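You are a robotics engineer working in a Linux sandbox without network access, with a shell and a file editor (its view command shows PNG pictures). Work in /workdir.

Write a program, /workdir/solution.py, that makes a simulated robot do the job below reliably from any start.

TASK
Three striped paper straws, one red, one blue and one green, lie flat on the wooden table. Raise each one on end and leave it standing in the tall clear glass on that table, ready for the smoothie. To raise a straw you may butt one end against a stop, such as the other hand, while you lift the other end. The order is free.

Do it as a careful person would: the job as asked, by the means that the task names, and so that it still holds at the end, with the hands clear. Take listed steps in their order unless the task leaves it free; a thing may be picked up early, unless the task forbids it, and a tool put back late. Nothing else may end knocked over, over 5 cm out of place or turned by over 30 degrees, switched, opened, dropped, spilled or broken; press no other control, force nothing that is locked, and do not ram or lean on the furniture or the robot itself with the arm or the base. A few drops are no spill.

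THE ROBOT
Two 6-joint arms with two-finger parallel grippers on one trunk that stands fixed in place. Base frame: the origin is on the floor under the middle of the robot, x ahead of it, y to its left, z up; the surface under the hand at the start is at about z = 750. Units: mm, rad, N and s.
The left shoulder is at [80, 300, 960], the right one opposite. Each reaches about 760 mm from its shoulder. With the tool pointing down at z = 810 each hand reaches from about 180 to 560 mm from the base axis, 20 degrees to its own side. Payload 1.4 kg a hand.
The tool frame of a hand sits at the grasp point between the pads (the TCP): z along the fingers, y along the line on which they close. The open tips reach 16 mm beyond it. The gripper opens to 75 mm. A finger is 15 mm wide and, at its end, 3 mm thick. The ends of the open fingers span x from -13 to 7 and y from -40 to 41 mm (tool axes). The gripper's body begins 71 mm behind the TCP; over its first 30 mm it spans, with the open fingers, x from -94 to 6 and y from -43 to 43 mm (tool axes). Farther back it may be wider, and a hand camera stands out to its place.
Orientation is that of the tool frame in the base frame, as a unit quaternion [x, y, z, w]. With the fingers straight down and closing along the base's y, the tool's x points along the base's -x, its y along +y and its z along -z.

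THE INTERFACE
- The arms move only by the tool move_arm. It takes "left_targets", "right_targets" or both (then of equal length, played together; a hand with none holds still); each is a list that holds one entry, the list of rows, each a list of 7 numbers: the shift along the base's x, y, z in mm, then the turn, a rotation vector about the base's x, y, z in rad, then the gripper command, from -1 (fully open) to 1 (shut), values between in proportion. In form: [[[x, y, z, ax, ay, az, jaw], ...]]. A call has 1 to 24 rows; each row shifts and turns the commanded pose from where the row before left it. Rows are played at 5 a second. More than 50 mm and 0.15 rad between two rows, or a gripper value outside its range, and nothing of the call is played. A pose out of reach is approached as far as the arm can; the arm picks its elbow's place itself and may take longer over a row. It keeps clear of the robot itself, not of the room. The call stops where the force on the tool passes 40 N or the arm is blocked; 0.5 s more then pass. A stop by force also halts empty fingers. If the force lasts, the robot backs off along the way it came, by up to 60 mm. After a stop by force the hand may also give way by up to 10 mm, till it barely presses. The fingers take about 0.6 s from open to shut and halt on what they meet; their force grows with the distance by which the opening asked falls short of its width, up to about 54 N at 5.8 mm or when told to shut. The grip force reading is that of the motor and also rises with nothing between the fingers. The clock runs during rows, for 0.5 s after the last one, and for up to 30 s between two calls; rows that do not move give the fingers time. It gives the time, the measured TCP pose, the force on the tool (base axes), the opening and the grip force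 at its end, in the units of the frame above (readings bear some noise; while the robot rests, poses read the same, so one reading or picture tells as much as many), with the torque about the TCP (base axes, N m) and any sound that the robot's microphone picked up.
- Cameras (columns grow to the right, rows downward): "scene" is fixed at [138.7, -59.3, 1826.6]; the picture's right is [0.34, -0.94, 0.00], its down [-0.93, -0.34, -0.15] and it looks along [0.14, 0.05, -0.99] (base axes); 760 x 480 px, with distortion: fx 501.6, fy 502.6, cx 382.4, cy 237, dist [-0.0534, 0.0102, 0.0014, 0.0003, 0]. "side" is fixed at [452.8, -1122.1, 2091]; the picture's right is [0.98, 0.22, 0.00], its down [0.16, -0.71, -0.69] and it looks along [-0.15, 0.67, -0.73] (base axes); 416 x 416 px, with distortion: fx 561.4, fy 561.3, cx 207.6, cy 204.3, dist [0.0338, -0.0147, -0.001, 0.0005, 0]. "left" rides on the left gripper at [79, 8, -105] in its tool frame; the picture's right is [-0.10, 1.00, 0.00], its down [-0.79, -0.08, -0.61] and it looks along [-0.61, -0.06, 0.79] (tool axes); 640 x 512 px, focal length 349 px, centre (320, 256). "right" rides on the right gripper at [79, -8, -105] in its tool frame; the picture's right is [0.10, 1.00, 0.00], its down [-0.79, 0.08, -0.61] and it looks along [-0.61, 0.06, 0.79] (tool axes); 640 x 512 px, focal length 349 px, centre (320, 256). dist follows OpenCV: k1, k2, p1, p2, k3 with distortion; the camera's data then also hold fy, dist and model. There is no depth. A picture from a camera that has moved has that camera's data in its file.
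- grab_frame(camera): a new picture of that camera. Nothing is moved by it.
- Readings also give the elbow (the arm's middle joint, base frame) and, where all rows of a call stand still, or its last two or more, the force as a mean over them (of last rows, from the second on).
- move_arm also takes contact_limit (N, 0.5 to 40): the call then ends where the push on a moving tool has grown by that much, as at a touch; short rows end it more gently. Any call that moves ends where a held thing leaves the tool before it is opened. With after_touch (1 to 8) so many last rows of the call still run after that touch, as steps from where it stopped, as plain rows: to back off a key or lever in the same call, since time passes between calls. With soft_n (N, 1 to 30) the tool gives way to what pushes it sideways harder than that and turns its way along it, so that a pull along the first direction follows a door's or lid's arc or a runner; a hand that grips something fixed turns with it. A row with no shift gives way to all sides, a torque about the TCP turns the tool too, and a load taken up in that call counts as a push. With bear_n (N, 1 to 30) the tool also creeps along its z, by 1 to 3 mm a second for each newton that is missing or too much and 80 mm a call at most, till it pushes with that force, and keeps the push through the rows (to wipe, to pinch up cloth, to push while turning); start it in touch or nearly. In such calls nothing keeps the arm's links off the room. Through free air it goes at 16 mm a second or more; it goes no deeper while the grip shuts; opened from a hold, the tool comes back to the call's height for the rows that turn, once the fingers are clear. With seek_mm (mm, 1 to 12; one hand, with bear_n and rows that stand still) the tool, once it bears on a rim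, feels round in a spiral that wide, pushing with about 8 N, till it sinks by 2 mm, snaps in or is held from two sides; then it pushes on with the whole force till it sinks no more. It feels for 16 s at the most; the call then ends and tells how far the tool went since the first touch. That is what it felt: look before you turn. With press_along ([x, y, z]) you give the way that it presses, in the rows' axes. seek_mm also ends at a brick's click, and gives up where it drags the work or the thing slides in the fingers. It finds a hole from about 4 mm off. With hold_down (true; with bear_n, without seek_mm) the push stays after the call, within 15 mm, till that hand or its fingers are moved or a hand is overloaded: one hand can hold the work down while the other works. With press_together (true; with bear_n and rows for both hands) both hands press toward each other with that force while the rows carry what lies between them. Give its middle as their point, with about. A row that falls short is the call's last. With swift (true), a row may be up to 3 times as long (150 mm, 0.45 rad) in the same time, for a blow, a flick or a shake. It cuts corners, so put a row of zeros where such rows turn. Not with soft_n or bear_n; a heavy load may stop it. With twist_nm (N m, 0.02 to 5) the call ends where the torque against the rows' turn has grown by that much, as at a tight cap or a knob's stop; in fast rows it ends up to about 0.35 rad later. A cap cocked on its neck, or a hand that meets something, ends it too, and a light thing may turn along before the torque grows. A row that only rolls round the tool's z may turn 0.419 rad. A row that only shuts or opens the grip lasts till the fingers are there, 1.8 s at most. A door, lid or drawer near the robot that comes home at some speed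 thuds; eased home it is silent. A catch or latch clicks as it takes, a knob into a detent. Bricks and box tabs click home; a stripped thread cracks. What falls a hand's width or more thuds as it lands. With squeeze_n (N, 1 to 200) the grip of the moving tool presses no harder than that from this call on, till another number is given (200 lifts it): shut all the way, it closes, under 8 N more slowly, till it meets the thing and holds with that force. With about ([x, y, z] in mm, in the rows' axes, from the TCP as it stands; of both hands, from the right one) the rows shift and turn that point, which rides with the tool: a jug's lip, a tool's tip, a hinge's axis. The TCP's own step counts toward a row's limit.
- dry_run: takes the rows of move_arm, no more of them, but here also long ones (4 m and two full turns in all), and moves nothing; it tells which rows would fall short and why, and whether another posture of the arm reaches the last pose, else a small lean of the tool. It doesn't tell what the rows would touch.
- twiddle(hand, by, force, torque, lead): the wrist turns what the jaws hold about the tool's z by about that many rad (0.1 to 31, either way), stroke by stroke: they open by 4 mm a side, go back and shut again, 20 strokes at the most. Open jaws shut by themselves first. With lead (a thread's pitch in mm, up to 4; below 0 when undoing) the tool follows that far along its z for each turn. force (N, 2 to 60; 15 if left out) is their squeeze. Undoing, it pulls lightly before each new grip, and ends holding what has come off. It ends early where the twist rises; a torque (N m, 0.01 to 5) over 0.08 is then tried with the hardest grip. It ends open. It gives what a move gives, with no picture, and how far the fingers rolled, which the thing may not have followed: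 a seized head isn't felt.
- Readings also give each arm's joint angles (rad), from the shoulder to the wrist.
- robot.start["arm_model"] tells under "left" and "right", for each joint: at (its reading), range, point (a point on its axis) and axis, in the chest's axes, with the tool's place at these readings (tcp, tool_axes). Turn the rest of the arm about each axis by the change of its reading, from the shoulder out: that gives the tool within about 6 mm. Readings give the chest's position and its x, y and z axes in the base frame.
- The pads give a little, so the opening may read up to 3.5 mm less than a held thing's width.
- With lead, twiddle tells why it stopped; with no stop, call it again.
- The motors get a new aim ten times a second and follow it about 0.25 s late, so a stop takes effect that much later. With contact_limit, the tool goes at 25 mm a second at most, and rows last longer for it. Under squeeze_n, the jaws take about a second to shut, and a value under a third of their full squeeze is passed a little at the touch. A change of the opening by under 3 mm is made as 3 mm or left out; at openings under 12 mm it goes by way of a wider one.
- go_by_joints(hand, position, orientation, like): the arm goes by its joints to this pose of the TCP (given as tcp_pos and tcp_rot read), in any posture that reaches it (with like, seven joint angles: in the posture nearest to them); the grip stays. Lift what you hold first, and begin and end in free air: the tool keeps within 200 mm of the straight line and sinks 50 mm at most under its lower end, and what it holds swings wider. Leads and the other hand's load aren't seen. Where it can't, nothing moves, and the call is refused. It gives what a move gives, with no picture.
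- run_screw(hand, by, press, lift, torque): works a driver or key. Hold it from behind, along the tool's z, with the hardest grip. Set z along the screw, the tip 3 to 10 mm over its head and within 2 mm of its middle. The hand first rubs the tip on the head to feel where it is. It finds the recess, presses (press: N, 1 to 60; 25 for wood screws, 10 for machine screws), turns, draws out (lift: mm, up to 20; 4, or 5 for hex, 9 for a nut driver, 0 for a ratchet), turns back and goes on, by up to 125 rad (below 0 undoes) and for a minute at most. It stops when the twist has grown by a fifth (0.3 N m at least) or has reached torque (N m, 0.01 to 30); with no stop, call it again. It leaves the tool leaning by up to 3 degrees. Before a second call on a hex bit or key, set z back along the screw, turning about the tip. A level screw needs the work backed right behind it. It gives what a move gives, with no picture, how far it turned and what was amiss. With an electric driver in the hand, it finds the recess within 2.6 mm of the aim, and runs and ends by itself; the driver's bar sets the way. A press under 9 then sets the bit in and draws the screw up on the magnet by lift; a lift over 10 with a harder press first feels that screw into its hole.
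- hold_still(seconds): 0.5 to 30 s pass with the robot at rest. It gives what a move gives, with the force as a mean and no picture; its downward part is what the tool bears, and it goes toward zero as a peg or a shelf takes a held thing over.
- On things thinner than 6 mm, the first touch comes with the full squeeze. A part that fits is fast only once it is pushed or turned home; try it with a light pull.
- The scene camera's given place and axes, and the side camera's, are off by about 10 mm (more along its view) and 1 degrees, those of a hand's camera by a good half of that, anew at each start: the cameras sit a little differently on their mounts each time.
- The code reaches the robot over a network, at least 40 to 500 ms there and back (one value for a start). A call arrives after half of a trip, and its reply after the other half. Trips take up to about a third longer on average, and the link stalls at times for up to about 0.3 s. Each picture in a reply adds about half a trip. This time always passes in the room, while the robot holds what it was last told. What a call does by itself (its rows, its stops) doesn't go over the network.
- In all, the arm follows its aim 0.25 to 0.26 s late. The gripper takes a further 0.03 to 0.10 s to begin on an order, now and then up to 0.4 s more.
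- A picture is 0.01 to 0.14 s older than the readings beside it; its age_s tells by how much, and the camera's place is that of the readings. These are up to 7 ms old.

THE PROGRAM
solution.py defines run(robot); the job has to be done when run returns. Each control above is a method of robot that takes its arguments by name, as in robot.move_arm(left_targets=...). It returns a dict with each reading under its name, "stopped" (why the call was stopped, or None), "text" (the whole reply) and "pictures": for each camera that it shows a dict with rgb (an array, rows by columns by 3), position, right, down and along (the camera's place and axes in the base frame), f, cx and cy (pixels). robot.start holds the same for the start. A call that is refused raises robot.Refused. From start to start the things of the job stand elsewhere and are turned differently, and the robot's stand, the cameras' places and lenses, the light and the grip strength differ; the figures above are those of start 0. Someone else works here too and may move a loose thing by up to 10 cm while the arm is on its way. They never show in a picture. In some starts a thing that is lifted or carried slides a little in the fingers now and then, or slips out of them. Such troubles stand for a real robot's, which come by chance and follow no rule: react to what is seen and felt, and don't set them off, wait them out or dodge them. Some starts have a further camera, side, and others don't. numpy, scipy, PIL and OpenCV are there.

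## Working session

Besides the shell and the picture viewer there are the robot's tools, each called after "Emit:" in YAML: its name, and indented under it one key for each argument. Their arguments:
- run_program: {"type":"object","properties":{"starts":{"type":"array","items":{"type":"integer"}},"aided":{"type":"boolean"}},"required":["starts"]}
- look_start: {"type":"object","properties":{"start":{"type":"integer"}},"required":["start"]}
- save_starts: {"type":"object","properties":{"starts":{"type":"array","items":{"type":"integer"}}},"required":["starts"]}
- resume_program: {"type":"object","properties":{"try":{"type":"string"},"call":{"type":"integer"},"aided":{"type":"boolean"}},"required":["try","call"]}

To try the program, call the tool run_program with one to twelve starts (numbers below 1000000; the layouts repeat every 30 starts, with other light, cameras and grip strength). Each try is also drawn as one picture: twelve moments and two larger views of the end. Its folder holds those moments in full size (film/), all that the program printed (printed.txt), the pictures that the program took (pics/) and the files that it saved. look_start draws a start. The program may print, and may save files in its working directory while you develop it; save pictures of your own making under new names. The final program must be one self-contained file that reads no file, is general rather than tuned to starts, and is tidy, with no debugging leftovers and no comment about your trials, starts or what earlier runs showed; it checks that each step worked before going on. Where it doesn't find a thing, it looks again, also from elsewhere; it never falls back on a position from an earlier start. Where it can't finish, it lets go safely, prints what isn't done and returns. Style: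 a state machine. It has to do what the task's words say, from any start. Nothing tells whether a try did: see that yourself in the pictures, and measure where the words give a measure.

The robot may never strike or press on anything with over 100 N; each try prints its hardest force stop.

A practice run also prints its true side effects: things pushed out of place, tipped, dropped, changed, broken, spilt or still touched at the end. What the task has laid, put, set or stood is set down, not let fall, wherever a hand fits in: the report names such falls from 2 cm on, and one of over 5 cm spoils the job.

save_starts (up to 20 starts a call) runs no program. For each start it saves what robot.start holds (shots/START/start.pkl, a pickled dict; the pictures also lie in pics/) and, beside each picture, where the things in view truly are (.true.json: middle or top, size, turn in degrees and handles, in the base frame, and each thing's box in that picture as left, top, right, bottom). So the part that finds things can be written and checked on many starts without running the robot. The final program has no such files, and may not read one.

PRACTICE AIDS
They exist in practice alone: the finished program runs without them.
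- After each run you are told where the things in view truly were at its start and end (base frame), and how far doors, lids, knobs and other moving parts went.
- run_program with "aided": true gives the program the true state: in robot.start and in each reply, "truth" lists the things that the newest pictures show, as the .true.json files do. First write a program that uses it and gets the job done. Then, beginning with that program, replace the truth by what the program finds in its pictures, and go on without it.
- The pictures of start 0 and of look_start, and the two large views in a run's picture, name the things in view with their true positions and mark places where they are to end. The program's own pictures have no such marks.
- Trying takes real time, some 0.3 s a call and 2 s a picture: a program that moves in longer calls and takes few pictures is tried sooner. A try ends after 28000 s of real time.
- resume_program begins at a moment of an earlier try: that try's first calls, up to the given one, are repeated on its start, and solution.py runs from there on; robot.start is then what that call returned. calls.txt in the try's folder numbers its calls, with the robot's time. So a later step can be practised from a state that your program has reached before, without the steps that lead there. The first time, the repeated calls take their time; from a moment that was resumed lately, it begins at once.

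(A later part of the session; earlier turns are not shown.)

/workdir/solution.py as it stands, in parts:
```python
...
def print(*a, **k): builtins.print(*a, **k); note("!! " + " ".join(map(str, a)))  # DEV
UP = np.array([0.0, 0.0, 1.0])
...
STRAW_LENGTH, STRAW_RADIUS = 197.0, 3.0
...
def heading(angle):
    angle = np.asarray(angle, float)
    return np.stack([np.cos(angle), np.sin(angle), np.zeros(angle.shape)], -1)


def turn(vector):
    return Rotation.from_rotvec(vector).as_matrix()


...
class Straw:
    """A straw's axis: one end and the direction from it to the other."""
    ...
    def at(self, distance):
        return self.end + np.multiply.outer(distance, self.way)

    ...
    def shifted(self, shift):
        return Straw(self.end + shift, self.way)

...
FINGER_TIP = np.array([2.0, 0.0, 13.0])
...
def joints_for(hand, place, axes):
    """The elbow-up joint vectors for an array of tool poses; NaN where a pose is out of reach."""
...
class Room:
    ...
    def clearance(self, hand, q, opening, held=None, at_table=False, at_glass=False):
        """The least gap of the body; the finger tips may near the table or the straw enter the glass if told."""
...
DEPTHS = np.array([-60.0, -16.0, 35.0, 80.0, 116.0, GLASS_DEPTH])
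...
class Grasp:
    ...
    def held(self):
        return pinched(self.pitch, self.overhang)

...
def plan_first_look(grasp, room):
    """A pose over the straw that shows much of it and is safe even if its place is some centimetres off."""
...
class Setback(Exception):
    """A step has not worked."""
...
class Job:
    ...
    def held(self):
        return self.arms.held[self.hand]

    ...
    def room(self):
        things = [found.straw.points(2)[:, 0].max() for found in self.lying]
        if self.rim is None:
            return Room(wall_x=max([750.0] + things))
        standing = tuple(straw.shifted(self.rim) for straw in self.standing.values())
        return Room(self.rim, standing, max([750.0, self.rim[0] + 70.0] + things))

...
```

```bash
cd /workdir && cat build.sh && cat > dev/fault.py <<'E'


# ---- practice-only fault injection
class FaultyRobot:
    def __init__(self, robot):
        self.robot, self.start, self.Refused, self.grab_frame = robot, robot.start, robot.Refused, robot.grab_frame
        self.slip_in = None
    def move_arm(self, **k):
        key = [n for n in k if n.endswith("_targets")][0]
        rows = k[key][0]
        if self.slip_in is not None and rows[0][6] > 0.99:
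            if self.slip_in < len(rows):
                if self.slip_in: self.robot.move_arm(**{key: [rows[:self.slip_in]]})
                self.slip_in = None
                self.robot.move_arm(**{key: [[[0, 0, 0, 0, 0, 0, 0.6]] * 3]})
                r = dict(self.robot.move_arm(**{key: [[[0, 0, 0, 0, 0, 0, 1.0]] * 3]}))
                r["stopped"] = "TEST fumble"
                return r
            self.slip_in -= len(rows)
        return self.robot.move_arm(**k)


class FaultyJob(Job):
    def fault(self, *names):
        if self.faults and self.faults[0] in names and len(self.standing) >= self.when[0]:
            name = self.faults.pop(0); self.when.pop(0)
            print("TEST", name)
            return name
    def jump(self, most=100.0):
        return heading(self.rng.uniform(0, 7)) * self.rng.uniform(0.3 * most, most)
    def approach(self):
        if self.fault("straw_moved"):
            d, a = self.jump(), self.rng.uniform(-0.3, 0.3) * self.rng.integers(2)
            for o in (self.target, self.plan):
                m = o.straw.middle + d; w = turn(a * UP) @ o.straw.way; o.straw = Straw(m - w * STRAW_LENGTH / 2, w)
            if self.room.clearance(self.hand, joints_for(self.hand, *plan_first_look(self.plan, self.room)), 75.0) < 20: raise Setback("TEST skip")
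        if self.fault("glass_moved"):
            self.rim = self.rim + self.jump()
        return super().approach()
    def grasp(self):
        if self.fault("straw_moved_late"):
            self.plan.straw = self.plan.straw.shifted(self.jump(50.0))
        return super().grasp()
    def carry(self):
        f = self.fault("slip_lift", "slip_carry")
        if f: self.arms.robot.slip_in = 0 if f == "slip_lift" else int(self.rng.integers(4, 16))
        return super().carry()
    def watch_from(self, hand, pose):
        return super().watch_from(hand, pose)
    def descent_pose(self, depth):
        if depth == DEPTHS[0] and self.fault("glass_moved_late"):
            self.rim = self.rim + self.jump()
        return super().descent_pose(depth)
    def slide(self):
        h = self.held; pinch = h.at((FINGER_TIP - h.end) @ h.way); over = (FINGER_TIP - h.end) @ h.way
        w = turn([0, self.rng.choice([-1, 1]) * self.rng.uniform(0.05, 0.15), 0]) @ h.way
        self.arms.held[self.hand] = Straw(pinch - w * (over + self.rng.uniform(-5, 12)), w)
    def align(self):
        if self.fault("slip_above"): self.arms.robot.slip_in = 0
        if self.fault("slide"): self.slide()
        return super().align()
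    def lower(self):
        if self.fault("slip_inside"): self.arms.robot.slip_in = int(self.rng.integers(0, 10))
        if self.fault("slide_late"): self.slide()
        return super().lower()


def run(robot):
    np.set_printoptions(precision=1, suppress=True, linewidth=250)
    job = FaultyJob(FaultyRobot(robot))
    job.rng = np.random.default_rng(int(np.asarray(robot.start["pictures"]["scene"]["rgb"]).sum()) + SALT)
    job.faults = [str(f) for f in job.rng.choice(FAULTS, COUNT, replace=False)]
    job.when = sorted(job.rng.integers(0, 3, COUNT).tolist())
    print("TEST plan", job.faults, job.when)
    job.run()
E
cat > fbuild.sh <<'E'
#!/bin/sh
# usage: fbuild.sh salt count fault...
./build.sh; s=$1; c=$2; shift; shift
python3 - "$s" "$c" "$@" >> solution.py <<'P'
import sys
print(f"SALT, COUNT, FAULTS = {sys.argv[1]}, {sys.argv[2]}, {sys.argv[3:]}")
print(open('dev/fault.py').read())
P
E
chmod +x fbuild.sh; cp solution.py good_dev_015.py; ./fbuild.sh 1 3 straw_moved glass_moved straw_moved_late glass_moved_late slide slide_late; tail -75 solution.py | head -12
```

```text
#!/bin/bash
# usage: build.sh [final]
cd /workdir
if [ "$1" = final ]; then cat src/p*.py | grep -v '# DEV$' > solution.py; else cat src/p*.py > solution.py; fi
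python3 -m py_compile solution.py && wc -l solution.py
1679 solution.py

# ---- practice-only fault injection
class FaultyRobot:
    def __init__(self, robot):
        self.robot, self.start, self.Refused, self.grab_frame = robot, robot.start, robot.Refused, robot.grab_frame
        self.slip_in = None
    def move_arm(self, **k):
        key = [n for n in k if n.endswith("_targets")][0]
        rows = k[key][0]
        if self.slip_in is not None and rows[0][6] > 0.99:
            if self.slip_in < len(rows):
                if self.slip_in: self.robot.move_arm(**{key: [rows[:self.slip_in]]})
```

Emit:
run_program:
  starts: [0,1,4,5,7,8,12,15,20,21,24,26]

```text
start 0: the program ran to its end; ended at 328 s after 208 calls; force stops 0; side effects: none; picture: runs/016_start0/film.png
truly, at the start (base frame, mm): paper straw middle [279.0, -253.0, 753.0], turned -16.0 degrees; tall glass middle [415.0, 127.0, 825.0], turned -74.0 degrees; paper straw middle [319.0, 209.0, 753.0], turned 171.0 degrees; paper straw middle [208.0, -60.0, 753.0], turned 86.0 degrees; banana middle [609.0, 300.0, 769.0], turned 90.0 degrees
truly, at the end (base frame, mm): paper straw middle [427.0, 121.0, 858.0], turned -68.0 degrees; tall glass middle [415.0, 127.0, 825.0], turned -74.0 degrees; paper straw middle [406.0, 146.0, 862.0], turned -50.0 degrees; paper straw middle [410.0, 113.0, 859.0], turned -84.0 degrees
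TEST plan ['straw_moved', 'slide_late', 'glass_moved_late'] [0, 1, 2]
TEST straw_moved
approach: a straw has been moved
TEST slide_late
TEST glass_moved_late
align: the held straw is not in view
All straws stand in the glass.

start 1: the program ran to its end; ended at 309 s after 199 calls; force stops 0; side effects: none; picture: runs/016_start1/film.png
truly, at the start (base frame, mm): paper straw middle [448.0, -188.0, 753.0], turned 79.0 degrees; tall glass middle [490.0, -32.0, 825.0], turned -1.0 degrees; paper straw middle [385.0, 236.0, 753.0], turned -149.0 degrees; paper straw middle [332.0, -56.0, 753.0], turned -142.0 degrees; banana middle [717.0, 300.0, 769.0], turned 90.0 degrees
truly, at the end (base frame, mm): paper straw middle [499.0, -51.0, 862.0], turned -70.0 degrees; tall glass middle [490.0, -32.0, 825.0], turned -1.0 degrees; paper straw middle [496.0, -24.0, 857.0], turned -130.0 degrees; paper straw middle [480.0, -24.0, 858.0], turned -180.0 degrees
TEST plan ['straw_moved', 'slide', 'glass_moved'] [1, 1, 2]
TEST straw_moved
approach: a straw has been moved
TEST slide
TEST glass_moved
approach: the glass has been moved
All straws stand in the glass.

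start 4: the program ran to its end; ended at 428 s after 205 calls; force stops 0; side effects: none; picture: runs/016_start4/film.png
truly, at the start (base frame, mm): paper straw middle [298.0, -138.0, 753.0], turned 10.0 degrees; tall glass middle [403.0, 203.0, 825.0], turned -90.0 degrees; paper straw middle [272.0, 273.0, 753.0], turned -176.0 degrees; paper straw middle [210.0, 133.0, 753.0], turned 131.0 degrees; banana middle [600.0, 410.0, 769.0], turned 90.0 degrees
truly, at the end (base frame, mm): paper straw middle [408.0, 223.0, 862.0], turned 78.0 degrees; tall glass middle [403.0, 203.0, 825.0], turned -90.0 degrees; paper straw middle [424.0, 207.0, 862.0], turned -156.0 degrees; paper straw middle [410.0, 185.0, 862.0], turned 107.0 degrees
TEST plan ['straw_moved_late', 'slide', 'straw_moved'] [1, 2, 2]
TEST straw_moved_late
TEST slide
All straws stand in the glass.

start 5: the program ran to its end; ended at 284 s after 173 calls; force stops 0; side effects: none; picture: runs/016_start5/film.png
truly, at the start (base frame, mm): paper straw middle [371.0, -211.0, 753.0], turned -15.0 degrees; tall glass middle [544.0, -12.0, 825.0], turned 163.0 degrees; paper straw middle [414.0, 250.0, 753.0], turned -154.0 degrees; paper straw middle [340.0, -36.0, 753.0], turned 73.0 degrees; banana middle [666.0, 300.0, 769.0], turned 90.0 degrees
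truly, at the end (base frame, mm): paper straw middle [553.0, 6.0, 862.0], turned 60.0 degrees; tall glass middle [544.0, -12.0, 825.0], turned 163.0 degrees; paper straw middle [551.0, -33.0, 862.0], turned 110.0 degrees; paper straw middle [564.0, -17.0, 862.0], turned -177.0 degrees
TEST plan ['slide', 'straw_moved', 'glass_moved'] [0, 2, 2]
TEST slide
TEST straw_moved
TEST glass_moved
approach: the glass has been moved
All straws stand in the glass.

start 7: the program ran to its end; ended at 244 s after 166 calls; force stops 0; side effects: none; picture: runs/016_start7/film.png
truly, at the start (base frame, mm): paper straw middle [405.0, -196.0, 753.0], turned -64.0 degrees; tall glass middle [543.0, 12.0, 825.0], turned -70.0 degrees; paper straw middle [540.0, 219.0, 753.0], turned 114.0 degrees; paper straw middle [330.0, 46.0, 753.0], turned -65.0 degrees; banana middle [703.0, 300.0, 769.0], turned 90.0 degrees
truly, at the end (base frame, mm): paper straw middle [557.0, 25.0, 862.0], turned -139.0 degrees; tall glass middle [543.0, 12.0, 825.0], turned -70.0 degrees; paper straw middle [541.0, -10.0, 862.0], turned -113.0 degrees; paper straw middle [553.0, -8.0, 862.0], turned -83.0 degrees
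TEST plan ['glass_moved_late', 'straw_moved_late', 'glass_moved'] [2, 2, 2]
TEST glass_moved_late
All straws stand in the glass.

start 8: the program ran to its end; ended at 282 s after 164 calls; force stops 0; side effects: none; picture: runs/016_start8/film.png
truly, at the start (base frame, mm): paper straw middle [398.0, -186.0, 753.0], turned 13.0 degrees; tall glass middle [408.0, -58.0, 825.0], turned 57.0 degrees; paper straw middle [311.0, 124.0, 753.0], turned -113.0 degrees; paper straw middle [228.0, -85.0, 753.0], turned 125.0 degrees; banana middle [600.0, 253.0, 769.0], turned 90.0 degrees
truly, at the end (base frame, mm): paper straw middle [407.0, -79.0, 862.0], turned 81.0 degrees; tall glass middle [408.0, -58.0, 825.0], turned 57.0 degrees; paper straw middle [415.0, -78.0, 862.0], turned -84.0 degrees; paper straw middle [420.0, -41.0, 862.0], turned -122.0 degrees
TEST plan ['glass_moved', 'straw_moved_late', 'straw_moved'] [2, 2, 2]
TEST glass_moved
approach: the glass has been moved
TEST straw_moved_late
All straws stand in the glass.

start 12: the program ran to its end; ended at 333 s after 216 calls; force stops 0; side effects: none; picture: runs/016_start12/film.png
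truly, at the start (base frame, mm): paper straw middle [408.0, -2.0, 753.0], turned -8.0 degrees; tall glass middle [314.0, 136.0, 825.0], turned -165.0 degrees; paper straw middle [404.0, 355.0, 753.0], turned 61.0 degrees; paper straw middle [235.0, 234.0, 753.0], turned -3.0 degrees; banana middle [600.0, 404.0, 769.0], turned 90.0 degrees
truly, at the end (base frame, mm): paper straw middle [315.0, 151.0, 862.0], turned 101.0 degrees; tall glass middle [314.0, 136.0, 825.0], turned -165.0 degrees; paper straw middle [317.0, 157.0, 862.0], turned 82.0 degrees; paper straw middle [321.0, 117.0, 862.0], turned -66.0 degrees
TEST plan ['slide', 'glass_moved', 'glass_moved_late'] [0, 0, 2]
TEST slide
TEST glass_moved
approach: the glass has been moved
TEST glass_moved_late
All straws stand in the glass.

start 15: the program ran to its end; ended at 341 s after 172 calls; force stops 0; side effects: none; picture: runs/016_start15/film.png
truly, at the start (base frame, mm): paper straw middle [500.0, -54.0, 753.0], turned 136.0 degrees; tall glass middle [518.0, 134.0, 825.0], turned 36.0 degrees; paper straw middle [296.0, 271.0, 753.0], turned 7.0 degrees; paper straw middle [258.0, 53.0, 753.0], turned -130.0 degrees; banana middle [650.0, 403.0, 769.0], turned 90.0 degrees
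truly, at the end (base frame, mm): paper straw middle [517.0, 148.0, 860.0], turned 104.0 degrees; tall glass middle [518.0, 134.0, 825.0], turned 36.0 degrees; paper straw middle [531.0, 140.0, 859.0], turned 76.0 degrees; paper straw middle [527.0, 145.0, 859.0], turned -101.0 degrees
TEST plan ['straw_moved_late', 'glass_moved_late', 'slide'] [0, 0, 2]
TEST straw_moved_late
TEST glass_moved_late
align: the held straw is not in view
TEST slide
All straws stand in the glass.

start 20: the program ran to its end; ended at 290 s after 180 calls; force stops 0; side effects: none; picture: runs/016_start20/film.png
truly, at the start (base frame, mm): paper straw middle [434.0, -248.0, 753.0], turned 0.0 degrees; tall glass middle [491.0, -140.0, 825.0], turned -30.0 degrees; paper straw middle [361.0, 123.0, 753.0], turned 47.0 degrees; paper straw middle [270.0, -150.0, 753.0], turned -137.0 degrees; banana middle [600.0, 193.0, 769.0], turned 90.0 degrees
truly, at the end (base frame, mm): paper straw middle [491.0, -124.0, 862.0], turned 99.0 degrees; tall glass middle [491.0, -140.0, 825.0], turned -30.0 degrees; paper straw middle [499.0, -158.0, 862.0], turned 115.0 degrees; paper straw middle [494.0, -118.0, 862.0], turned -103.0 degrees
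TEST plan ['straw_moved_late', 'slide', 'straw_moved'] [0, 1, 2]
TEST straw_moved_late
grasp: the fingers have missed the straw
TEST slide
TEST straw_moved
approach: a straw has been moved
All straws stand in the glass.

start 21: the program ran to its end; ended at 262 s after 167 calls; force stops 0; side effects: none; picture: runs/016_start21/film.png
truly, at the start (base frame, mm): paper straw middle [495.0, -88.0, 753.0], turned -49.0 degrees; tall glass middle [448.0, 208.0, 825.0], turned -13.0 degrees; paper straw middle [345.0, 349.0, 753.0], turned -82.0 degrees; paper straw middle [329.0, 80.0, 753.0], turned -45.0 degrees; banana middle [700.0, 448.0, 769.0], turned 90.0 degrees
truly, at the end (base frame, mm): paper straw middle [456.0, 227.0, 862.0], turned -105.0 degrees; tall glass middle [448.0, 208.0, 825.0], turned -13.0 degrees; paper straw middle [457.0, 190.0, 862.0], turned 117.0 degrees; paper straw middle [448.0, 186.0, 862.0], turned -94.0 degrees
TEST plan ['straw_moved', 'glass_moved', 'glass_moved_late'] [0, 0, 1]
TEST straw_moved
TEST glass_moved
approach: the glass has been moved
TEST glass_moved_late
All straws stand in the glass.

start 24: the program ran to its end; ended at 254 s after 162 calls; force stops 0; side effects: none; picture: runs/016_start24/film.png
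truly, at the start (base frame, mm): paper straw middle [272.0, -148.0, 753.0], turned -126.0 degrees; tall glass middle [478.0, 35.0, 825.0], turned -110.0 degrees; paper straw middle [327.0, 156.0, 753.0], turned -101.0 degrees; paper straw middle [242.0, 51.0, 753.0], turned -64.0 degrees; banana middle [600.0, 383.0, 769.0], turned 90.0 degrees
truly, at the end (base frame, mm): paper straw middle [482.0, 56.0, 862.0], turned -85.0 degrees; tall glass middle [478.0, 35.0, 825.0], turned -110.0 degrees; paper straw middle [484.0, 16.0, 862.0], turned -72.0 degrees; paper straw middle [476.0, 56.0, 862.0], turned 95.0 degrees
TEST plan ['glass_moved', 'slide', 'straw_moved'] [0, 2, 2]
TEST glass_moved
approach: the glass has been moved
TEST slide
TEST straw_moved
All straws stand in the glass.

start 26: the program ran to its end; ended at 292 s after 157 calls; force stops 0; side effects: none; picture: runs/016_start26/film.png
truly, at the start (base frame, mm): paper straw middle [388.0, -157.0, 753.0], turned 54.0 degrees; tall glass middle [581.0, 40.0, 825.0], turned -142.0 degrees; paper straw middle [309.0, 296.0, 753.0], turned -13.0 degrees; paper straw middle [239.0, 55.0, 753.0], turned -118.0 degrees; banana middle [650.0, 283.0, 769.0], turned 90.0 degrees
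truly, at the end (base frame, mm): paper straw middle [580.0, 19.0, 862.0], turned -73.0 degrees; tall glass middle [581.0, 40.0, 825.0], turned -142.0 degrees; paper straw middle [589.0, 21.0, 862.0], turned -56.0 degrees; paper straw middle [581.0, 55.0, 860.0], turned -70.0 degrees
TEST plan ['slide', 'straw_moved', 'slide_late'] [1, 1, 2]
TEST slide
TEST straw_moved
approach: the straw's end is not where it was seen
TEST slide_late
All straws stand in the glass.
```

```bash
cd /workdir && python3 dev/scan.py runs/016_* | grep -v "^   $" | cut -c1-170; ./fbuild.sh 2 2 slip_lift slip_carry slip_above slip_inside
```

```text
016_start0

    !! TEST plan ['straw_moved', 'slide_late', 'glass_moved_late'] [0, 1, 2]
  r p0 t0 o20 c0.2
    !! TEST straw_moved
    r10:39
    !! approach: a straw has been moved
  r p0 t0 o20 c0.2 r11:2 r9:5 r9:3 T0,-0,F4 H12/-3° H16/-4° A3 U17r4d13 U19r-1d1m2 I18z0d0m2 I18z2d0m1 F8 D139 ov18 =1
  r p0 t-10 o20 c2.9 g9:19 g8:4 g9:3 T0,1,F4 H13/-4° H15/-3° A2 U17r-1d15 U19r2d1m2
    !! TEST slide_late
    I19z4d1m11 I18z7d0m2 F8 D142 ov17 =2
  l p0 t10 o130 RELAY c6.7 b21:9 b22:2 b21:1 T1,1,F5 H14/0° [197] LAY_DOWN F8
  r p0 t0 o20 c0.2 b11:4 b9:6 b9:1 T1,0,F4 H13/-5°
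    !! TEST glass_moved_late
    H14/-4° A16
    !! align: the held straw is not in view
    H14/-3° A2 U15r6d10 U19r-1d2m1 I18z0d2m1 I18z2d0m1 F8 D139 ov18 =3
016_start1

    !! TEST plan ['straw_moved', 'slide', 'glass_moved'] [1, 1, 2]
  l p0 t0 o20 c0.0 b9:45 b11:5 b10:2 T1,-0,F4 H12/-2° H14/-2° A2 U17r11d5 U19r0d2m2 I19z-0d0m1 I18z-0d0m2 F7 D137 ov20 =1
  r p0 t0 o20 c0.5
    !! TEST straw_moved
    r15:73
    !! approach: a straw has been moved
  l p0 t0 o20 c1.9 g11:14 g10:2 g10:3 T2,0,F3 H12/-0° H14/-0° A1
    !! TEST slide
    U16r2d7 U19r-0d1m0 I18z-0d0m1 I18z0d0m2 F7 D138 ov27 =2
  r p0 t0 o20 c0.7
    !! TEST glass_moved
    r11:7
    !! approach: the glass has been moved
  r p0 t0 o100 RELAY c4.6 r18:7 r18:2 r18:1 T0,-1,F4 H12/1° [204] LAY_DOWN F8
  l p0 t0 o20 c0.3 r12:13 r10:5 r10:2 T2,0,F5 H11/1° H13/1° A2 U15r2d10 U19r-0d1m1 I18z0d0m1 I17z2d1m1 F9 D143 ov20 =3
016_start12

    !! TEST plan ['slide', 'glass_moved', 'glass_moved_late'] [0, 0, 2]
  l p10 t0 o20 c2.5 g13:40 g7:7 g8:2 T1,3,F6 H15/10° H15/10° A5
    !! TEST slide
    U19r-17d28 U18r-1d1 U19r-0d1m3 I18z-0d0m1 I19z-0d0m2 F7 D137 ov23 =1
  l p10 t0 o20 c4.0
    !! TEST glass_moved
    b10:18
    !! approach: the glass has been moved
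  l p0 t0 o100 RELAY c4.6 b16:21 b16:5 b17:2 T1,-1,F4 H12/1° [126] LAY_DOWN F6
  r p0 t0 o20 c0.4 b12:5 b11:5 b11:2 T1,0,F2 H13/-2° H13/-2° A2 U15r1d13 U19r1d2m2 I18z-0d1m3 I19z2d1m0 F9 D140 ov21 =2
  r p0 t-15 o20 c4.5 r12:3 r11:4 r11:3 T0,1,F4 H15/-3°
    !! TEST glass_moved_late
    H15/-2° A7 U14r1d70 U13r0d2 U19r-1d3m3 I18z0d0m1 I18z5d0m1 F8 D140 ov19 =3
016_start15

    !! TEST plan ['straw_moved_late', 'glass_moved_late', 'slide'] [0, 0, 2]
  l p0 t0 o20 c0.0 b11:18 b10:7 b10:3
    !! TEST straw_moved_late
    T3,-1,F2 H12/-5°
    !! TEST glass_moved_late
    H12/-5° A13
    !! align: the held straw is not in view
    H12/-5° A7 U10r49d10 U17r27d5m3 I21z-2d0m2 I17z-1d0m2 F9(NO STALL) D153 ov34 =2
  r p0 t5 o20 c0.4 r13:25 r11:9 r11:5 T1,-0,F4 H13/-1° H13/-1° A3
    !! TEST slide
    U19r-32d14 U19r0d6m7 U19r-1d1m2 I18z-0d1m2 I18z1d1m1 F8 D140 ov8 =3
  l p0 t0 o20 c0.4 g11:14 g10:6 g10:3 T3,0,F4 H12/-4° H11/-3° A3 U16r8d22 U18r3d4m5 I17z1d0m1 I17z2d0m2 F7 D139 ov22 =3
016_start20

    !! TEST plan ['straw_moved_late', 'slide', 'straw_moved'] [0, 1, 2]
  r p0 t0 o20 c0.0 g9:37 g10:5 g10:2
    !! TEST straw_moved_late
    T3,0,F5
    !! grasp: the fingers have missed the straw
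  l p0 t0 o20 c0.2 b13:6 b10:3 b10:1 T1,-1,F5 H13/-1° H12/0° A3 U18r-1d3 U18r0d2m2 I16z-1d0m2 I17z1d0m3 F6 D134 ov20 =1
  r p0 t0 o20 c0.2 g11:16 g10:5 g10:2 T3,-0,F4 H13/-3° H13/-3° A1
    !! TEST slide
    U19r-3d9 U20r-0d2m2 I19z-0d0m1 I20z1d0m1 F9 D143 ov22 =2
  r p0 t0 o20 c0.5
    !! TEST straw_moved
    r14:41
    !! approach: a straw has been moved
  r p0 t0 o20 c0.5 r12:3 r10:4 r10:2 T2,-1,F3 H12/-2° H12/-2° A0 U17r5d13 U21r1d1m1 I19z-1d0m2 I18z1d1m1 F8 D140 ov20 =3
016_start21

    !! TEST plan ['straw_moved', 'glass_moved', 'glass_moved_late'] [0, 0, 1]
  l p0 t0 o20 c0.0
    !! TEST straw_moved
    !! TEST glass_moved
    b7:43
    !! approach: the glass has been moved
  l p0 t0 o20 c0.0 g14:19 g10:3 g9:3 T0,-1,F4 H13/2° H14/2° A7 U19r-9d12 U19r-0d1m2 I18z-0d1m1 I19z0d0m1 F6 D133 ov19 =1
  r p0 t0 o20 c0.2 r12:20 r10:5 r10:3 T0,-0,F4 H13/-0°
    !! TEST glass_moved_late
    H13/1° A16 U9r-25d91 U18r2d4 U19r-1d4m3 I16z-0d1m2 I17z2d1m1 F7 D136 ov21 =2
  l p0 t0 o20 c0.3 b12:14 b10:7 b10:2 T1,-0,F4 H12/1° H13/3° A4 U17r-9d15 U19r-3d4m4 I18z-0d2m2 I16z-0d0m2 F6 D135 ov16 =2 [248] SEARCH A4
016_start24

    !! TEST plan ['glass_moved', 'slide', 'straw_moved'] [0, 2, 2]
  l p0 t0 o20 c0.0
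    !! TEST glass_moved
    g12:2
    !! approach: the glass has been moved
  l p0 t0 o20 c0.0 b12:3 b10:3 b10:2 T2,-1,F4 H12/-1° H14/-1° A1 U18r6d11 U18r0d1m1 I17z-1d0m2 I17z2d0m2 F6 D133 ov20 =2
  r p0 t5 o20 c0.4 r13:8 r10:2 r10:2 T0,0,F4 H14/1° H14/1° A2
    !! TEST slide
    U20r-19d3 U20r-0d3m2 I19z1d1m2 I19z3d1m2 F9 D142 ov27 =3
  r p0 t5 o20 c2.2
    !! TEST straw_moved
    g13:28 g11:2 g10:2 T0,-0,F5 H13/2° H14/2° A2 U19r-9d4 U19r-0d3m6 I17z-1d1m2 I18z1d0m1 F8 D140 ov19 =3
016_start26

    !! TEST plan ['slide', 'straw_moved', 'slide_late'] [1, 1, 2]
  l p0 t0 o20 c0.0 b13:21 b9:4 b9:3 T1,-1,F5 H12/2° H13/2° A4 U19r-16d1 U18r1d1m2 I18z-0d0m2 I15z1d0m3 F7 D134 ov20 =2
  l p0 t0 o20 c0.1 g9:22 g10:6 g9:3 T1,-0,F5 H11/-1° H12/-2° A3
    !! TEST slide
    U19r-18d7 U18r-0d1m4 I17z-0d0m2 I19z1d0m1 F7 D136 ov19 =2
  r p-10 t0 o20 c0.7
    !! TEST straw_moved
    !! approach: the straw's end is not where it was seen
  l p0 t5 o20 c1.5 r10:24 r10:6 r9:2 T0,0,F4 H12/-2° H14/-2° A3 U19r-20d11 U19r0d3m4
    !! TEST slide_late
    I18z-1d3m23 I19z0d1m5 F6 D131 ov28 =3
016_start4

    !! TEST plan ['straw_moved_late', 'slide', 'straw_moved'] [1, 2, 2]
  r p0 t0 o20 c0.2 r14:4 r11:1 r11:1 T1,1,F5 H14/-0° H15/-1° A4 U19r-7d7 U19r-0d2m2 I18z-0d1m1 I18z1d1m0 F8 D139 ov19 =1
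  r p0 t0 o20 c1.5 g14:5 g11:2 g11:0
    !! TEST straw_moved_late
    T2,2,F4 H15/1° H16/0° A4 U15r17d6 U19r3d4m4 I18z0d2m2 I18z1d2m1 F7 D136 ov24 =2
  l p0 t10 o20 c3.8 b11:6 b10:7 b10:3 T2,3,F4 H15/-5° H15/-4° A2
    !! TEST slide
    U18r8d14 U18r0d1m2 I17z-0d1m1 I15z2d0m2 F8 D140 ov18 =2 [303] SEARCH A2 A2 ign ign ign ign ign [414] SEARCH A2
016_start5

    !! TEST plan ['slide', 'straw_moved', 'glass_moved'] [0, 2, 2]
  r p0 t0 o20 c0.0 r11:15 r10:4 r11:3 T2,1,F2 H12/-2° H13/-2° A3
    !! TEST slide
    U16r-8d5 U19r0d1m1 I19z-0d0m2 I18z1d0m1 F9 D142 ov26 =1
  l p0 t0 o20 c0.2 b12:6 b9:6 b9:4 T2,1,F4 H13/4° H14/4° A3 U19r-28d22 U19r-1d5m6 I18z-0d0m2 I18z-0d0m1 F7 D137 ov15 =2
  r p0 t5 o20 c0.4
    !! TEST straw_moved
    !! TEST glass_moved
    g7:65
    !! approach: the glass has been moved
  l p0 t-5 o20 c0.7 g16:36 g9:8 g9:4 T1,1,F4 H13/-5° H14/-4° A3 U19r-29d22 U19r-0d1m3 I17z-2d0m3 I19z-2d1m2 F7 D137 ov15 =2 [266] SEARCH A3
016_start7

    !! TEST plan ['glass_moved_late', 'straw_moved_late', 'glass_moved'] [2, 2, 2]
  r p0 t0 o20 c0.0 r12:15 r10:2 r10:3 T1,-0,F4 H13/1° H12/2° A2 U19r-13d8 U19r0d1m1 I19z2d0m3 I19z3d0m1 F8 D138 ov20 =1
  l p0 t0 o20 c0.2 g13:4 g10:4 g10:3 T0,-1,F3 H13/0° H13/-1° A2 U17r10d9 U20r-0d1m2 I18z-1d1m3 I20z-1d0m1 F6 D132 ov19 =2
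  l p0 t-5 o20 c2.3 b11:8 b10:1 b10:1 T1,-0,F3 H13/1°
    !! TEST glass_moved_late
    H12/2° A14 U10r79d94 U19r-23d1 U17r-0d2m2m3 I12z2d0m5 F8 D137 ov4 =3
016_start8

    !! TEST plan ['glass_moved', 'straw_moved_late', 'straw_moved'] [2, 2, 2]
  l p0 t0 o20 c0.0 b9:36 b10:1 b10:2 T1,-1,F4 H13/1° H13/0° A3 U18r6d8 U18r-2d7m6 I16z-2d1m2 I17z-2d0m2 F8 D138 ov18 =1
  r p0 t0 o20 c0.8 g12:6 g9:3 g9:2 T0,1,F7 H13/1° H13/1° A1 U19r-1d6 U19r-1d2m2 I19z1d0m3 I19z3d0m1 F7 D138 ov19 =2
  r p0 t0 o20 c0.8
    !! TEST glass_moved
    r11:6
    !! approach: the glass has been moved
    ign
  l p0 t-10 o20 c3.0 r12:9 r10:4 r10:1
    !! TEST straw_moved_late
    T2,2,F4 H12/9° H15/9° A2 U16r21d2 U22r0d2m2 I21z1d0m2 I20z1d0m1 F6 D135 ov25 =3
1679 solution.py
```

Emit:
run_program:
  starts: [0,1,4,5,7,8,12,15,20,21,24,26]

```text
start 0: the program ran to its end; ended at 423 s after 255 calls; force stops 0; side effects: none; picture: runs/017_start0/film.png
truly, at the start (base frame, mm): paper straw middle [279.0, -253.0, 753.0], turned -16.0 degrees; tall glass middle [415.0, 127.0, 825.0], turned -74.0 degrees; paper straw middle [319.0, 209.0, 753.0], turned 171.0 degrees; paper straw middle [208.0, -60.0, 753.0], turned 86.0 degrees; banana middle [609.0, 300.0, 769.0], turned 90.0 degrees
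truly, at the end (base frame, mm): paper straw middle [428.0, 144.0, 862.0], turned 57.0 degrees; tall glass middle [415.0, 127.0, 825.0], turned -74.0 degrees; paper straw middle [417.0, 107.0, 862.0], turned 85.0 degrees; paper straw middle [418.0, 148.0, 862.0], turned 80.0 degrees
TEST plan ['slip_lift', 'slip_above'] [1, 1]
TEST slip_lift
carry: the right arm stopped: TEST fumble
TEST slip_above
align: the right arm stopped: TEST fumble
All straws stand in the glass.

start 1: the program ran to its end; ended at 231 s after 141 calls; force stops 0; side effects: none; picture: runs/017_start1/film.png
truly, at the start (base frame, mm): paper straw middle [448.0, -188.0, 753.0], turned 79.0 degrees; tall glass middle [490.0, -32.0, 825.0], turned -1.0 degrees; paper straw middle [385.0, 236.0, 753.0], turned -149.0 degrees; paper straw middle [332.0, -56.0, 753.0], turned -142.0 degrees; banana middle [717.0, 300.0, 769.0], turned 90.0 degrees
truly, at the end (base frame, mm): paper straw middle [499.0, -14.0, 862.0], turned -119.0 degrees; tall glass middle [490.0, -32.0, 825.0], turned -1.0 degrees; paper straw middle [499.0, -51.0, 862.0], turned 113.0 degrees; paper straw middle [468.0, -24.0, 863.0], turned 174.0 degrees
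TEST plan ['slip_above', 'slip_inside'] [2, 2]
TEST slip_above
align: the left arm stopped: TEST fumble
All straws stand in the glass.

start 4: the program ran to its end; ended at 428 s after 224 calls; force stops 0; side effects: none; picture: runs/017_start4/film.png
truly, at the start (base frame, mm): paper straw middle [298.0, -138.0, 753.0], turned 10.0 degrees; tall glass middle [403.0, 203.0, 825.0], turned -90.0 degrees; paper straw middle [272.0, 273.0, 753.0], turned -176.0 degrees; paper straw middle [210.0, 133.0, 753.0], turned 131.0 degrees; banana middle [600.0, 410.0, 769.0], turned 90.0 degrees
truly, at the end (base frame, mm): paper straw middle [408.0, 224.0, 862.0], turned 83.0 degrees; tall glass middle [403.0, 203.0, 825.0], turned -90.0 degrees; paper straw middle [398.0, 183.0, 862.0], turned 79.0 degrees; paper straw middle [404.0, 182.0, 862.0], turned 80.0 degrees
TEST plan ['slip_lift', 'slip_carry'] [0, 1]
TEST slip_lift
carry: the right arm stopped: TEST fumble
TEST slip_carry
carry: the right arm stopped: TEST fumble
All straws stand in the glass.

start 5: the program ran to its end; ended at 347 s after 211 calls; force stops 0; side effects: none; picture: runs/017_start5/film.png
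truly, at the start (base frame, mm): paper straw middle [371.0, -211.0, 753.0], turned -15.0 degrees; tall glass middle [544.0, -12.0, 825.0], turned 163.0 degrees; paper straw middle [414.0, 250.0, 753.0], turned -154.0 degrees; paper straw middle [340.0, -36.0, 753.0], turned 73.0 degrees; banana middle [666.0, 300.0, 769.0], turned 90.0 degrees
truly, at the end (base frame, mm): paper straw middle [542.0, -7.0, 862.0], turned -30.0 degrees; tall glass middle [544.0, -12.0, 825.0], turned 163.0 degrees; paper straw middle [551.0, -31.0, 862.0], turned 107.0 degrees; paper straw middle [558.0, 1.0, 862.0], turned -128.0 degrees
TEST plan ['slip_carry', 'slip_inside'] [0, 2]
TEST slip_carry
carry: the right arm stopped: TEST fumble
TEST slip_inside
lower: the right arm stopped: TEST fumble
All straws stand in the glass.

start 7: the program ran to its end; ended at 228 s after 131 calls; force stops 0; side effects: none; picture: runs/017_start7/film.png
truly, at the start (base frame, mm): paper straw middle [405.0, -196.0, 753.0], turned -64.0 degrees; tall glass middle [543.0, 12.0, 825.0], turned -70.0 degrees; paper straw middle [540.0, 219.0, 753.0], turned 114.0 degrees; paper straw middle [330.0, 46.0, 753.0], turned -65.0 degrees; banana middle [703.0, 300.0, 769.0], turned 90.0 degrees
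truly, at the end (base frame, mm): paper straw middle [543.0, 22.0, 858.0], turned -102.0 degrees; tall glass middle [543.0, 12.0, 825.0], turned -70.0 degrees; paper straw middle [560.0, 3.0, 862.0], turned -39.0 degrees; paper straw middle [550.0, -8.0, 862.0], turned -78.0 degrees
TEST plan ['slip_above', 'slip_inside'] [0, 1]
TEST slip_above
align: the right arm stopped: TEST fumble
TEST slip_inside
lower: the left arm stopped: TEST fumble
All straws stand in the glass.

start 8: the program ran to its end; ended at 341 s after 210 calls; force stops 0; side effects: none; picture: runs/017_start8/film.png
truly, at the start (base frame, mm): paper straw middle [398.0, -186.0, 753.0], turned 13.0 degrees; tall glass middle [408.0, -58.0, 825.0], turned 57.0 degrees; paper straw middle [311.0, 124.0, 753.0], turned -113.0 degrees; paper straw middle [228.0, -85.0, 753.0], turned 125.0 degrees; banana middle [600.0, 253.0, 769.0], turned 90.0 degrees
truly, at the end (base frame, mm): paper straw middle [407.0, -37.0, 862.0], turned 101.0 degrees; tall glass middle [408.0, -58.0, 825.0], turned 57.0 degrees; paper straw middle [418.0, -75.0, 862.0], turned -65.0 degrees; paper straw middle [420.0, -41.0, 862.0], turned -118.0 degrees
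TEST plan ['slip_lift', 'slip_carry'] [1, 2]
TEST slip_lift
carry: the right arm stopped: TEST fumble
TEST slip_carry
carry: the right arm stopped: TEST fumble
All straws stand in the glass.

start 12: the program ran to its end; ended at 342 s after 218 calls; force stops 0; side effects: none; picture: runs/017_start12/film.png
truly, at the start (base frame, mm): paper straw middle [408.0, -2.0, 753.0], turned -8.0 degrees; tall glass middle [314.0, 136.0, 825.0], turned -165.0 degrees; paper straw middle [404.0, 355.0, 753.0], turned 61.0 degrees; paper straw middle [235.0, 234.0, 753.0], turned -3.0 degrees; banana middle [600.0, 404.0, 769.0], turned 90.0 degrees
truly, at the end (base frame, mm): paper straw middle [319.0, 155.0, 862.0], turned -100.0 degrees; tall glass middle [314.0, 136.0, 825.0], turned -165.0 degrees; paper straw middle [318.0, 116.0, 862.0], turned -68.0 degrees; paper straw middle [331.0, 124.0, 862.0], turned -33.0 degrees
TEST plan ['slip_lift', 'slip_above'] [0, 2]
TEST slip_lift
carry: the left arm stopped: TEST fumble
All straws stand in the glass.

start 15: the program ran to its end; ended at 398 s after 205 calls; force stops 0; side effects: none; picture: runs/017_start15/film.png
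truly, at the start (base frame, mm): paper straw middle [500.0, -54.0, 753.0], turned 136.0 degrees; tall glass middle [518.0, 134.0, 825.0], turned 36.0 degrees; paper straw middle [296.0, 271.0, 753.0], turned 7.0 degrees; paper straw middle [258.0, 53.0, 753.0], turned -130.0 degrees; banana middle [650.0, 403.0, 769.0], turned 90.0 degrees
truly, at the end (base frame, mm): paper straw middle [531.0, 150.0, 862.0], turned -132.0 degrees; tall glass middle [518.0, 134.0, 825.0], turned 35.0 degrees; paper straw middle [527.0, 125.0, 858.0], turned -4.0 degrees; paper straw middle [511.0, 142.0, 858.0], turned -62.0 degrees
TEST plan ['slip_lift', 'slip_carry'] [0, 1]
TEST slip_lift
carry: the left arm stopped: TEST fumble
TEST slip_carry
carry: the right arm stopped: TEST fumble
All straws stand in the glass.

start 20: the program ran to its end; ended at 262 s after 151 calls; force stops 0; side effects: none; picture: runs/017_start20/film.png
truly, at the start (base frame, mm): paper straw middle [434.0, -248.0, 753.0], turned 0.0 degrees; tall glass middle [491.0, -140.0, 825.0], turned -30.0 degrees; paper straw middle [361.0, 123.0, 753.0], turned 47.0 degrees; paper straw middle [270.0, -150.0, 753.0], turned -137.0 degrees; banana middle [600.0, 193.0, 769.0], turned 90.0 degrees
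truly, at the end (base frame, mm): paper straw middle [478.0, -131.0, 860.0], turned 173.0 degrees; tall glass middle [491.0, -140.0, 825.0], turned -30.0 degrees; paper straw middle [502.0, -157.0, 862.0], turned 133.0 degrees; paper straw middle [502.0, -138.0, 858.0], turned 2.0 degrees
TEST plan ['slip_carry', 'slip_above'] [0, 1]
TEST slip_carry
carry: the right arm stopped: TEST fumble
TEST slip_above
align: the left arm stopped: TEST fumble
All straws stand in the glass.

start 21: the program ran to its end; ended at 222 s after 143 calls; force stops 0; side effects: none; picture: runs/017_start21/film.png
truly, at the start (base frame, mm): paper straw middle [495.0, -88.0, 753.0], turned -49.0 degrees; tall glass middle [448.0, 208.0, 825.0], turned -13.0 degrees; paper straw middle [345.0, 349.0, 753.0], turned -82.0 degrees; paper straw middle [329.0, 80.0, 753.0], turned -45.0 degrees; banana middle [700.0, 448.0, 769.0], turned 90.0 degrees
truly, at the end (base frame, mm): paper straw middle [434.0, 224.0, 862.0], turned -8.0 degrees; tall glass middle [448.0, 208.0, 825.0], turned -13.0 degrees; paper straw middle [455.0, 189.0, 862.0], turned 109.0 degrees; paper straw middle [451.0, 221.0, 862.0], turned 68.0 degrees
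TEST plan ['slip_inside', 'slip_carry'] [1, 2]
TEST slip_inside
lower: the right arm stopped: TEST fumble
All straws stand in the glass.

start 24: the program ran to its end; ended at 306 s after 195 calls; force stops 0; side effects: none; picture: runs/017_start24/film.png
truly, at the start (base frame, mm): paper straw middle [272.0, -148.0, 753.0], turned -126.0 degrees; tall glass middle [478.0, 35.0, 825.0], turned -110.0 degrees; paper straw middle [327.0, 156.0, 753.0], turned -101.0 degrees; paper straw middle [242.0, 51.0, 753.0], turned -64.0 degrees; banana middle [600.0, 383.0, 769.0], turned 90.0 degrees
truly, at the end (base frame, mm): paper straw middle [477.0, 56.0, 862.0], turned -76.0 degrees; tall glass middle [478.0, 35.0, 825.0], turned -110.0 degrees; paper straw middle [485.0, 16.0, 862.0], turned -77.0 degrees; paper straw middle [486.0, 55.0, 862.0], turned 86.0 degrees
TEST plan ['slip_carry', 'slip_lift'] [0, 1]
TEST slip_carry
carry: the left arm stopped: TEST fumble
TEST slip_lift
carry: the right arm stopped: TEST fumble
All straws stand in the glass.

start 26: the program ran to its end; ended at 433 s after 244 calls; force stops 0; side effects: none; picture: runs/017_start26/film.png
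truly, at the start (base frame, mm): paper straw middle [388.0, -157.0, 753.0], turned 54.0 degrees; tall glass middle [581.0, 40.0, 825.0], turned -142.0 degrees; paper straw middle [309.0, 296.0, 753.0], turned -13.0 degrees; paper straw middle [239.0, 55.0, 753.0], turned -118.0 degrees; banana middle [650.0, 283.0, 769.0], turned 90.0 degrees
truly, at the end (base frame, mm): paper straw middle [586.0, 59.0, 862.0], turned 68.0 degrees; tall glass middle [581.0, 40.0, 825.0], turned -142.0 degrees; paper straw middle [599.0, 33.0, 862.0], turned -35.0 degrees; paper straw middle [588.0, 21.0, 862.0], turned 110.0 degrees
TEST plan ['slip_lift', 'slip_carry'] [0, 1]
TEST slip_lift
carry: the left arm stopped: TEST fumble
TEST slip_carry
carry: the left arm stopped: TEST fumble
All straws stand in the glass.
```

```bash
cd /workdir && python3 dev/scan.py runs/017_* | grep -v "^   $" | grep -E "start|SEARCH|!! [a-z]|NO ST" | cut -c1-170; for r in 011_start26 016_start15 016_start24; do echo $r; grep -m1 -A6 CHECK runs/$r/log.txt | cut -c1-150; done;  for r in 016_start4 016_start5 016_start21; do echo $r; tac runs/$r/log.txt | grep -m1 -B60 CHECK | tac | grep -E "standing|^\[" | cut -c1-150; done
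```

```text
017_start0
    !! carry: the right arm stopped: TEST fumble
    !! align: the right arm stopped: TEST fumble
017_start1
    !! align: the left arm stopped: TEST fumble
    [214] SEARCH A2
017_start12
    !! carry: the left arm stopped: TEST fumble
017_start15
    !! carry: the left arm stopped: TEST fumble
    !! carry: the right arm stopped: TEST fumble
017_start20
    !! carry: the right arm stopped: TEST fumble
    !! align: the left arm stopped: TEST fumble
017_start21
    !! lower: the right arm stopped: TEST fumble
017_start24
    !! carry: the left arm stopped: TEST fumble
    !! carry: the right arm stopped: TEST fumble
017_start26
    !! carry: the left arm stopped: TEST fumble
    !! carry: the left arm stopped: TEST fumble
017_start4
    !! carry: the right arm stopped: TEST fumble
    !! carry: the right arm stopped: TEST fumble
017_start5
    !! carry: the right arm stopped: TEST fumble
    !! lower: the right arm stopped: TEST fumble
    [330] SEARCH A3
017_start7
    !! align: the right arm stopped: TEST fumble
    !! lower: the left arm stopped: TEST fumble
    [211] SEARCH A2
017_start8
    !! carry: the right arm stopped: TEST fumble
    !! carry: the right arm stopped: TEST fumble
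011_start26
[74] CHECK
      rim fits [([0.6, -1.7], 0.77), ([0.6, -1.7], 0.77), ([4.6, -6.8], 0.61), ([0.6, -1.7], 0.77)]
   standing? green n8 top [ 13.4 -12.  -62.7] cross [ 18.9 -19.6   0. ] foot [   7.    -3.2 -136. ] seen [ -68.1 -138.2]
   standing? blue n12 top [ 21.9 -27.2  54.3] cross [ 16.6 -20.8   0. ] foot [   3.2   -4.8 -136. ] seen [ 48.9 -56.2]
   in the glass: ['green', 'blue']
[83] SURVEY
   ring [574.5  37.  900. ] 0.115 True
016_start15
[115] CHECK
      rim fits [([-3.1, -6.7], 0.8), ([-1.9, -5.9], 0.74), ([1.7, -2.0], 0.67), ([-3.1, -6.7], 0.8)]
   standing? green n10 top [  8.2 -14.5 -50.7] cross [ 11.6 -20.2   0. ] foot [   2.6   -4.8 -136. ] seen [ -56.1 -135.2]
   standing? blue n11 top [ 17.5 -23.1  53. ] cross [ 13.2 -18.4   0. ] foot [   2.2   -6.1 -136. ] seen [ 47.6 -49.1]
   in the glass: ['green', 'blue']
[125] SURVEY
   ring [510. 136. 900.] 0.120 True
016_start24
[92] CHECK
      rim fits [([-5.7, 1.3], 0.92), ([-5.7, 1.2], 0.92), ([-5.7, 1.3], 0.92), ([-5.7, 1.3], 0.92)]
   standing? green n9 top [ 11.1  -9.5 -62.9] cross [ 16.8 -16.    0. ] foot [   4.5   -2.1 -136. ] seen [ -68.4 -138.6]
   standing? blue n11 top [ 22.5 -18.   42.2] cross [ 17.7 -14.9   0. ] foot [   2.4   -4.9 -136. ] seen [ 36.8 -59.8]
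   in the glass: ['green', 'blue']
[100] SURVEY
   ring [474.   38.5 900. ] 0.116 True
016_start4
[281] CHECK
   standing? red n21 top [11.6 38.7 60. ] cross [ 8.6 30.5  0. ] foot [   1.9   11.7 -136. ] seen [  54.6 -129.5]
   standing? green n22 top [ 13.  -31.7  61. ] cross [  9.5 -23.5   0. ] foot [   1.7   -5.1 -136. ] seen [  55.5 -128.5]
[292] SURVEY
[303] SEARCH
   standing? red n20 top [ 9.9 28.8 55.7] cross [ 8.6 22.2  0. ] foot [   5.3    5.9 -136. ] seen [  50.2 -134.4]
   standing? green n23 top [ 23.2 -42.7  68.8] cross [ 18.  -32.1   0. ] foot [   7.9  -11.2 -136. ] seen [  63.4 -137.4]
   standing? red n20 top [ 9.8 36.2 51.8] cross [ 8.  28.8  0. ] foot [   3.4    9.2 -136. ] seen [  46.4 -128.9]
   standing? green n22 top [ 12.5 -32.6  62.7] cross [  9.5 -24.6   0. ] foot [   2.9   -7.2 -136. ] seen [  57.3 -127.1]
[414] SURVEY
[414] SEARCH
   standing? red n21 top [11.2 31.3 57.8] cross [ 9.5 26.   0. ] foot [   5.6   13.6 -136. ] seen [  52.4 -132.8]
   standing? green n22 top [ 16.2 -33.   56.5] cross [ 13.2 -23.7   0. ] foot [   6.    -1.3 -136. ] seen [  51.1 -132.2]
   standing? blue n20 top [39.8  9.2 55. ] cross [31.9  7.1  0. ] foot [  12.3    1.9 -136. ] seen [  49.6 -116.9]
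016_start5
[248] CHECK
   standing? red n22 top [18.5 34.6 55.3] cross [13.8 26.9  0. ] foot [   2.3    7.7 -136. ] seen [  49.9 -133.7]
   standing? blue n16 top [  9.2 -29.5  46.5] cross [  7.3 -25.    0. ] foot [   1.9  -11.7 -136. ] seen [ 41.1 -91.1]
[259] SURVEY
[266] SEARCH
   standing? red n21 top [18.6 26.  53.9] cross [13.6 19.7  0. ] foot [   1.1    3.9 -136. ] seen [  48.5 -135.6]
   standing? green n10 top [32.6 -4.1 60. ] cross [24.9 -4.2  0. ] foot [   7.4   -4.5 -136. ] seen [ 54.6 -24.5]
   standing? blue n15 top [ 15.4 -38.3  55.5] cross [ 11.8 -31.3   0. ] foot [   3.2  -14.2 -136. ] seen [ 50.1 -90.3]
016_start21
[231] CHECK
   standing? red n21 top [17.  37.7 56.1] cross [13.3 28.7  0. ] foot [   4.2    6.9 -136. ] seen [  50.7 -132.6]
   standing? green n21 top [ -3.4 -37.   60.9] cross [ -3.3 -28.9   0. ] foot [  -3.1  -10.9 -136. ] seen [  55.4 -120.2]
[238] SURVEY
[248] SEARCH
   standing? red n21 top [15.2 29.7 57.2] cross [11.6 22.   0. ] foot [   3.     3.5 -136. ] seen [  51.8 -132.2]
   standing? green n20 top [  1.9 -35.   58.2] cross [  1.7 -27.7   0. ] foot [   1.4  -10.8 -136. ] seen [  52.8 -123. ]
   standing? blue n21 top [ 21.4 -36.1  55.6] cross [ 15.9 -27.7   0. ] foot [   2.3   -7.4 -136. ] seen [  50.2 -132.9]
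```

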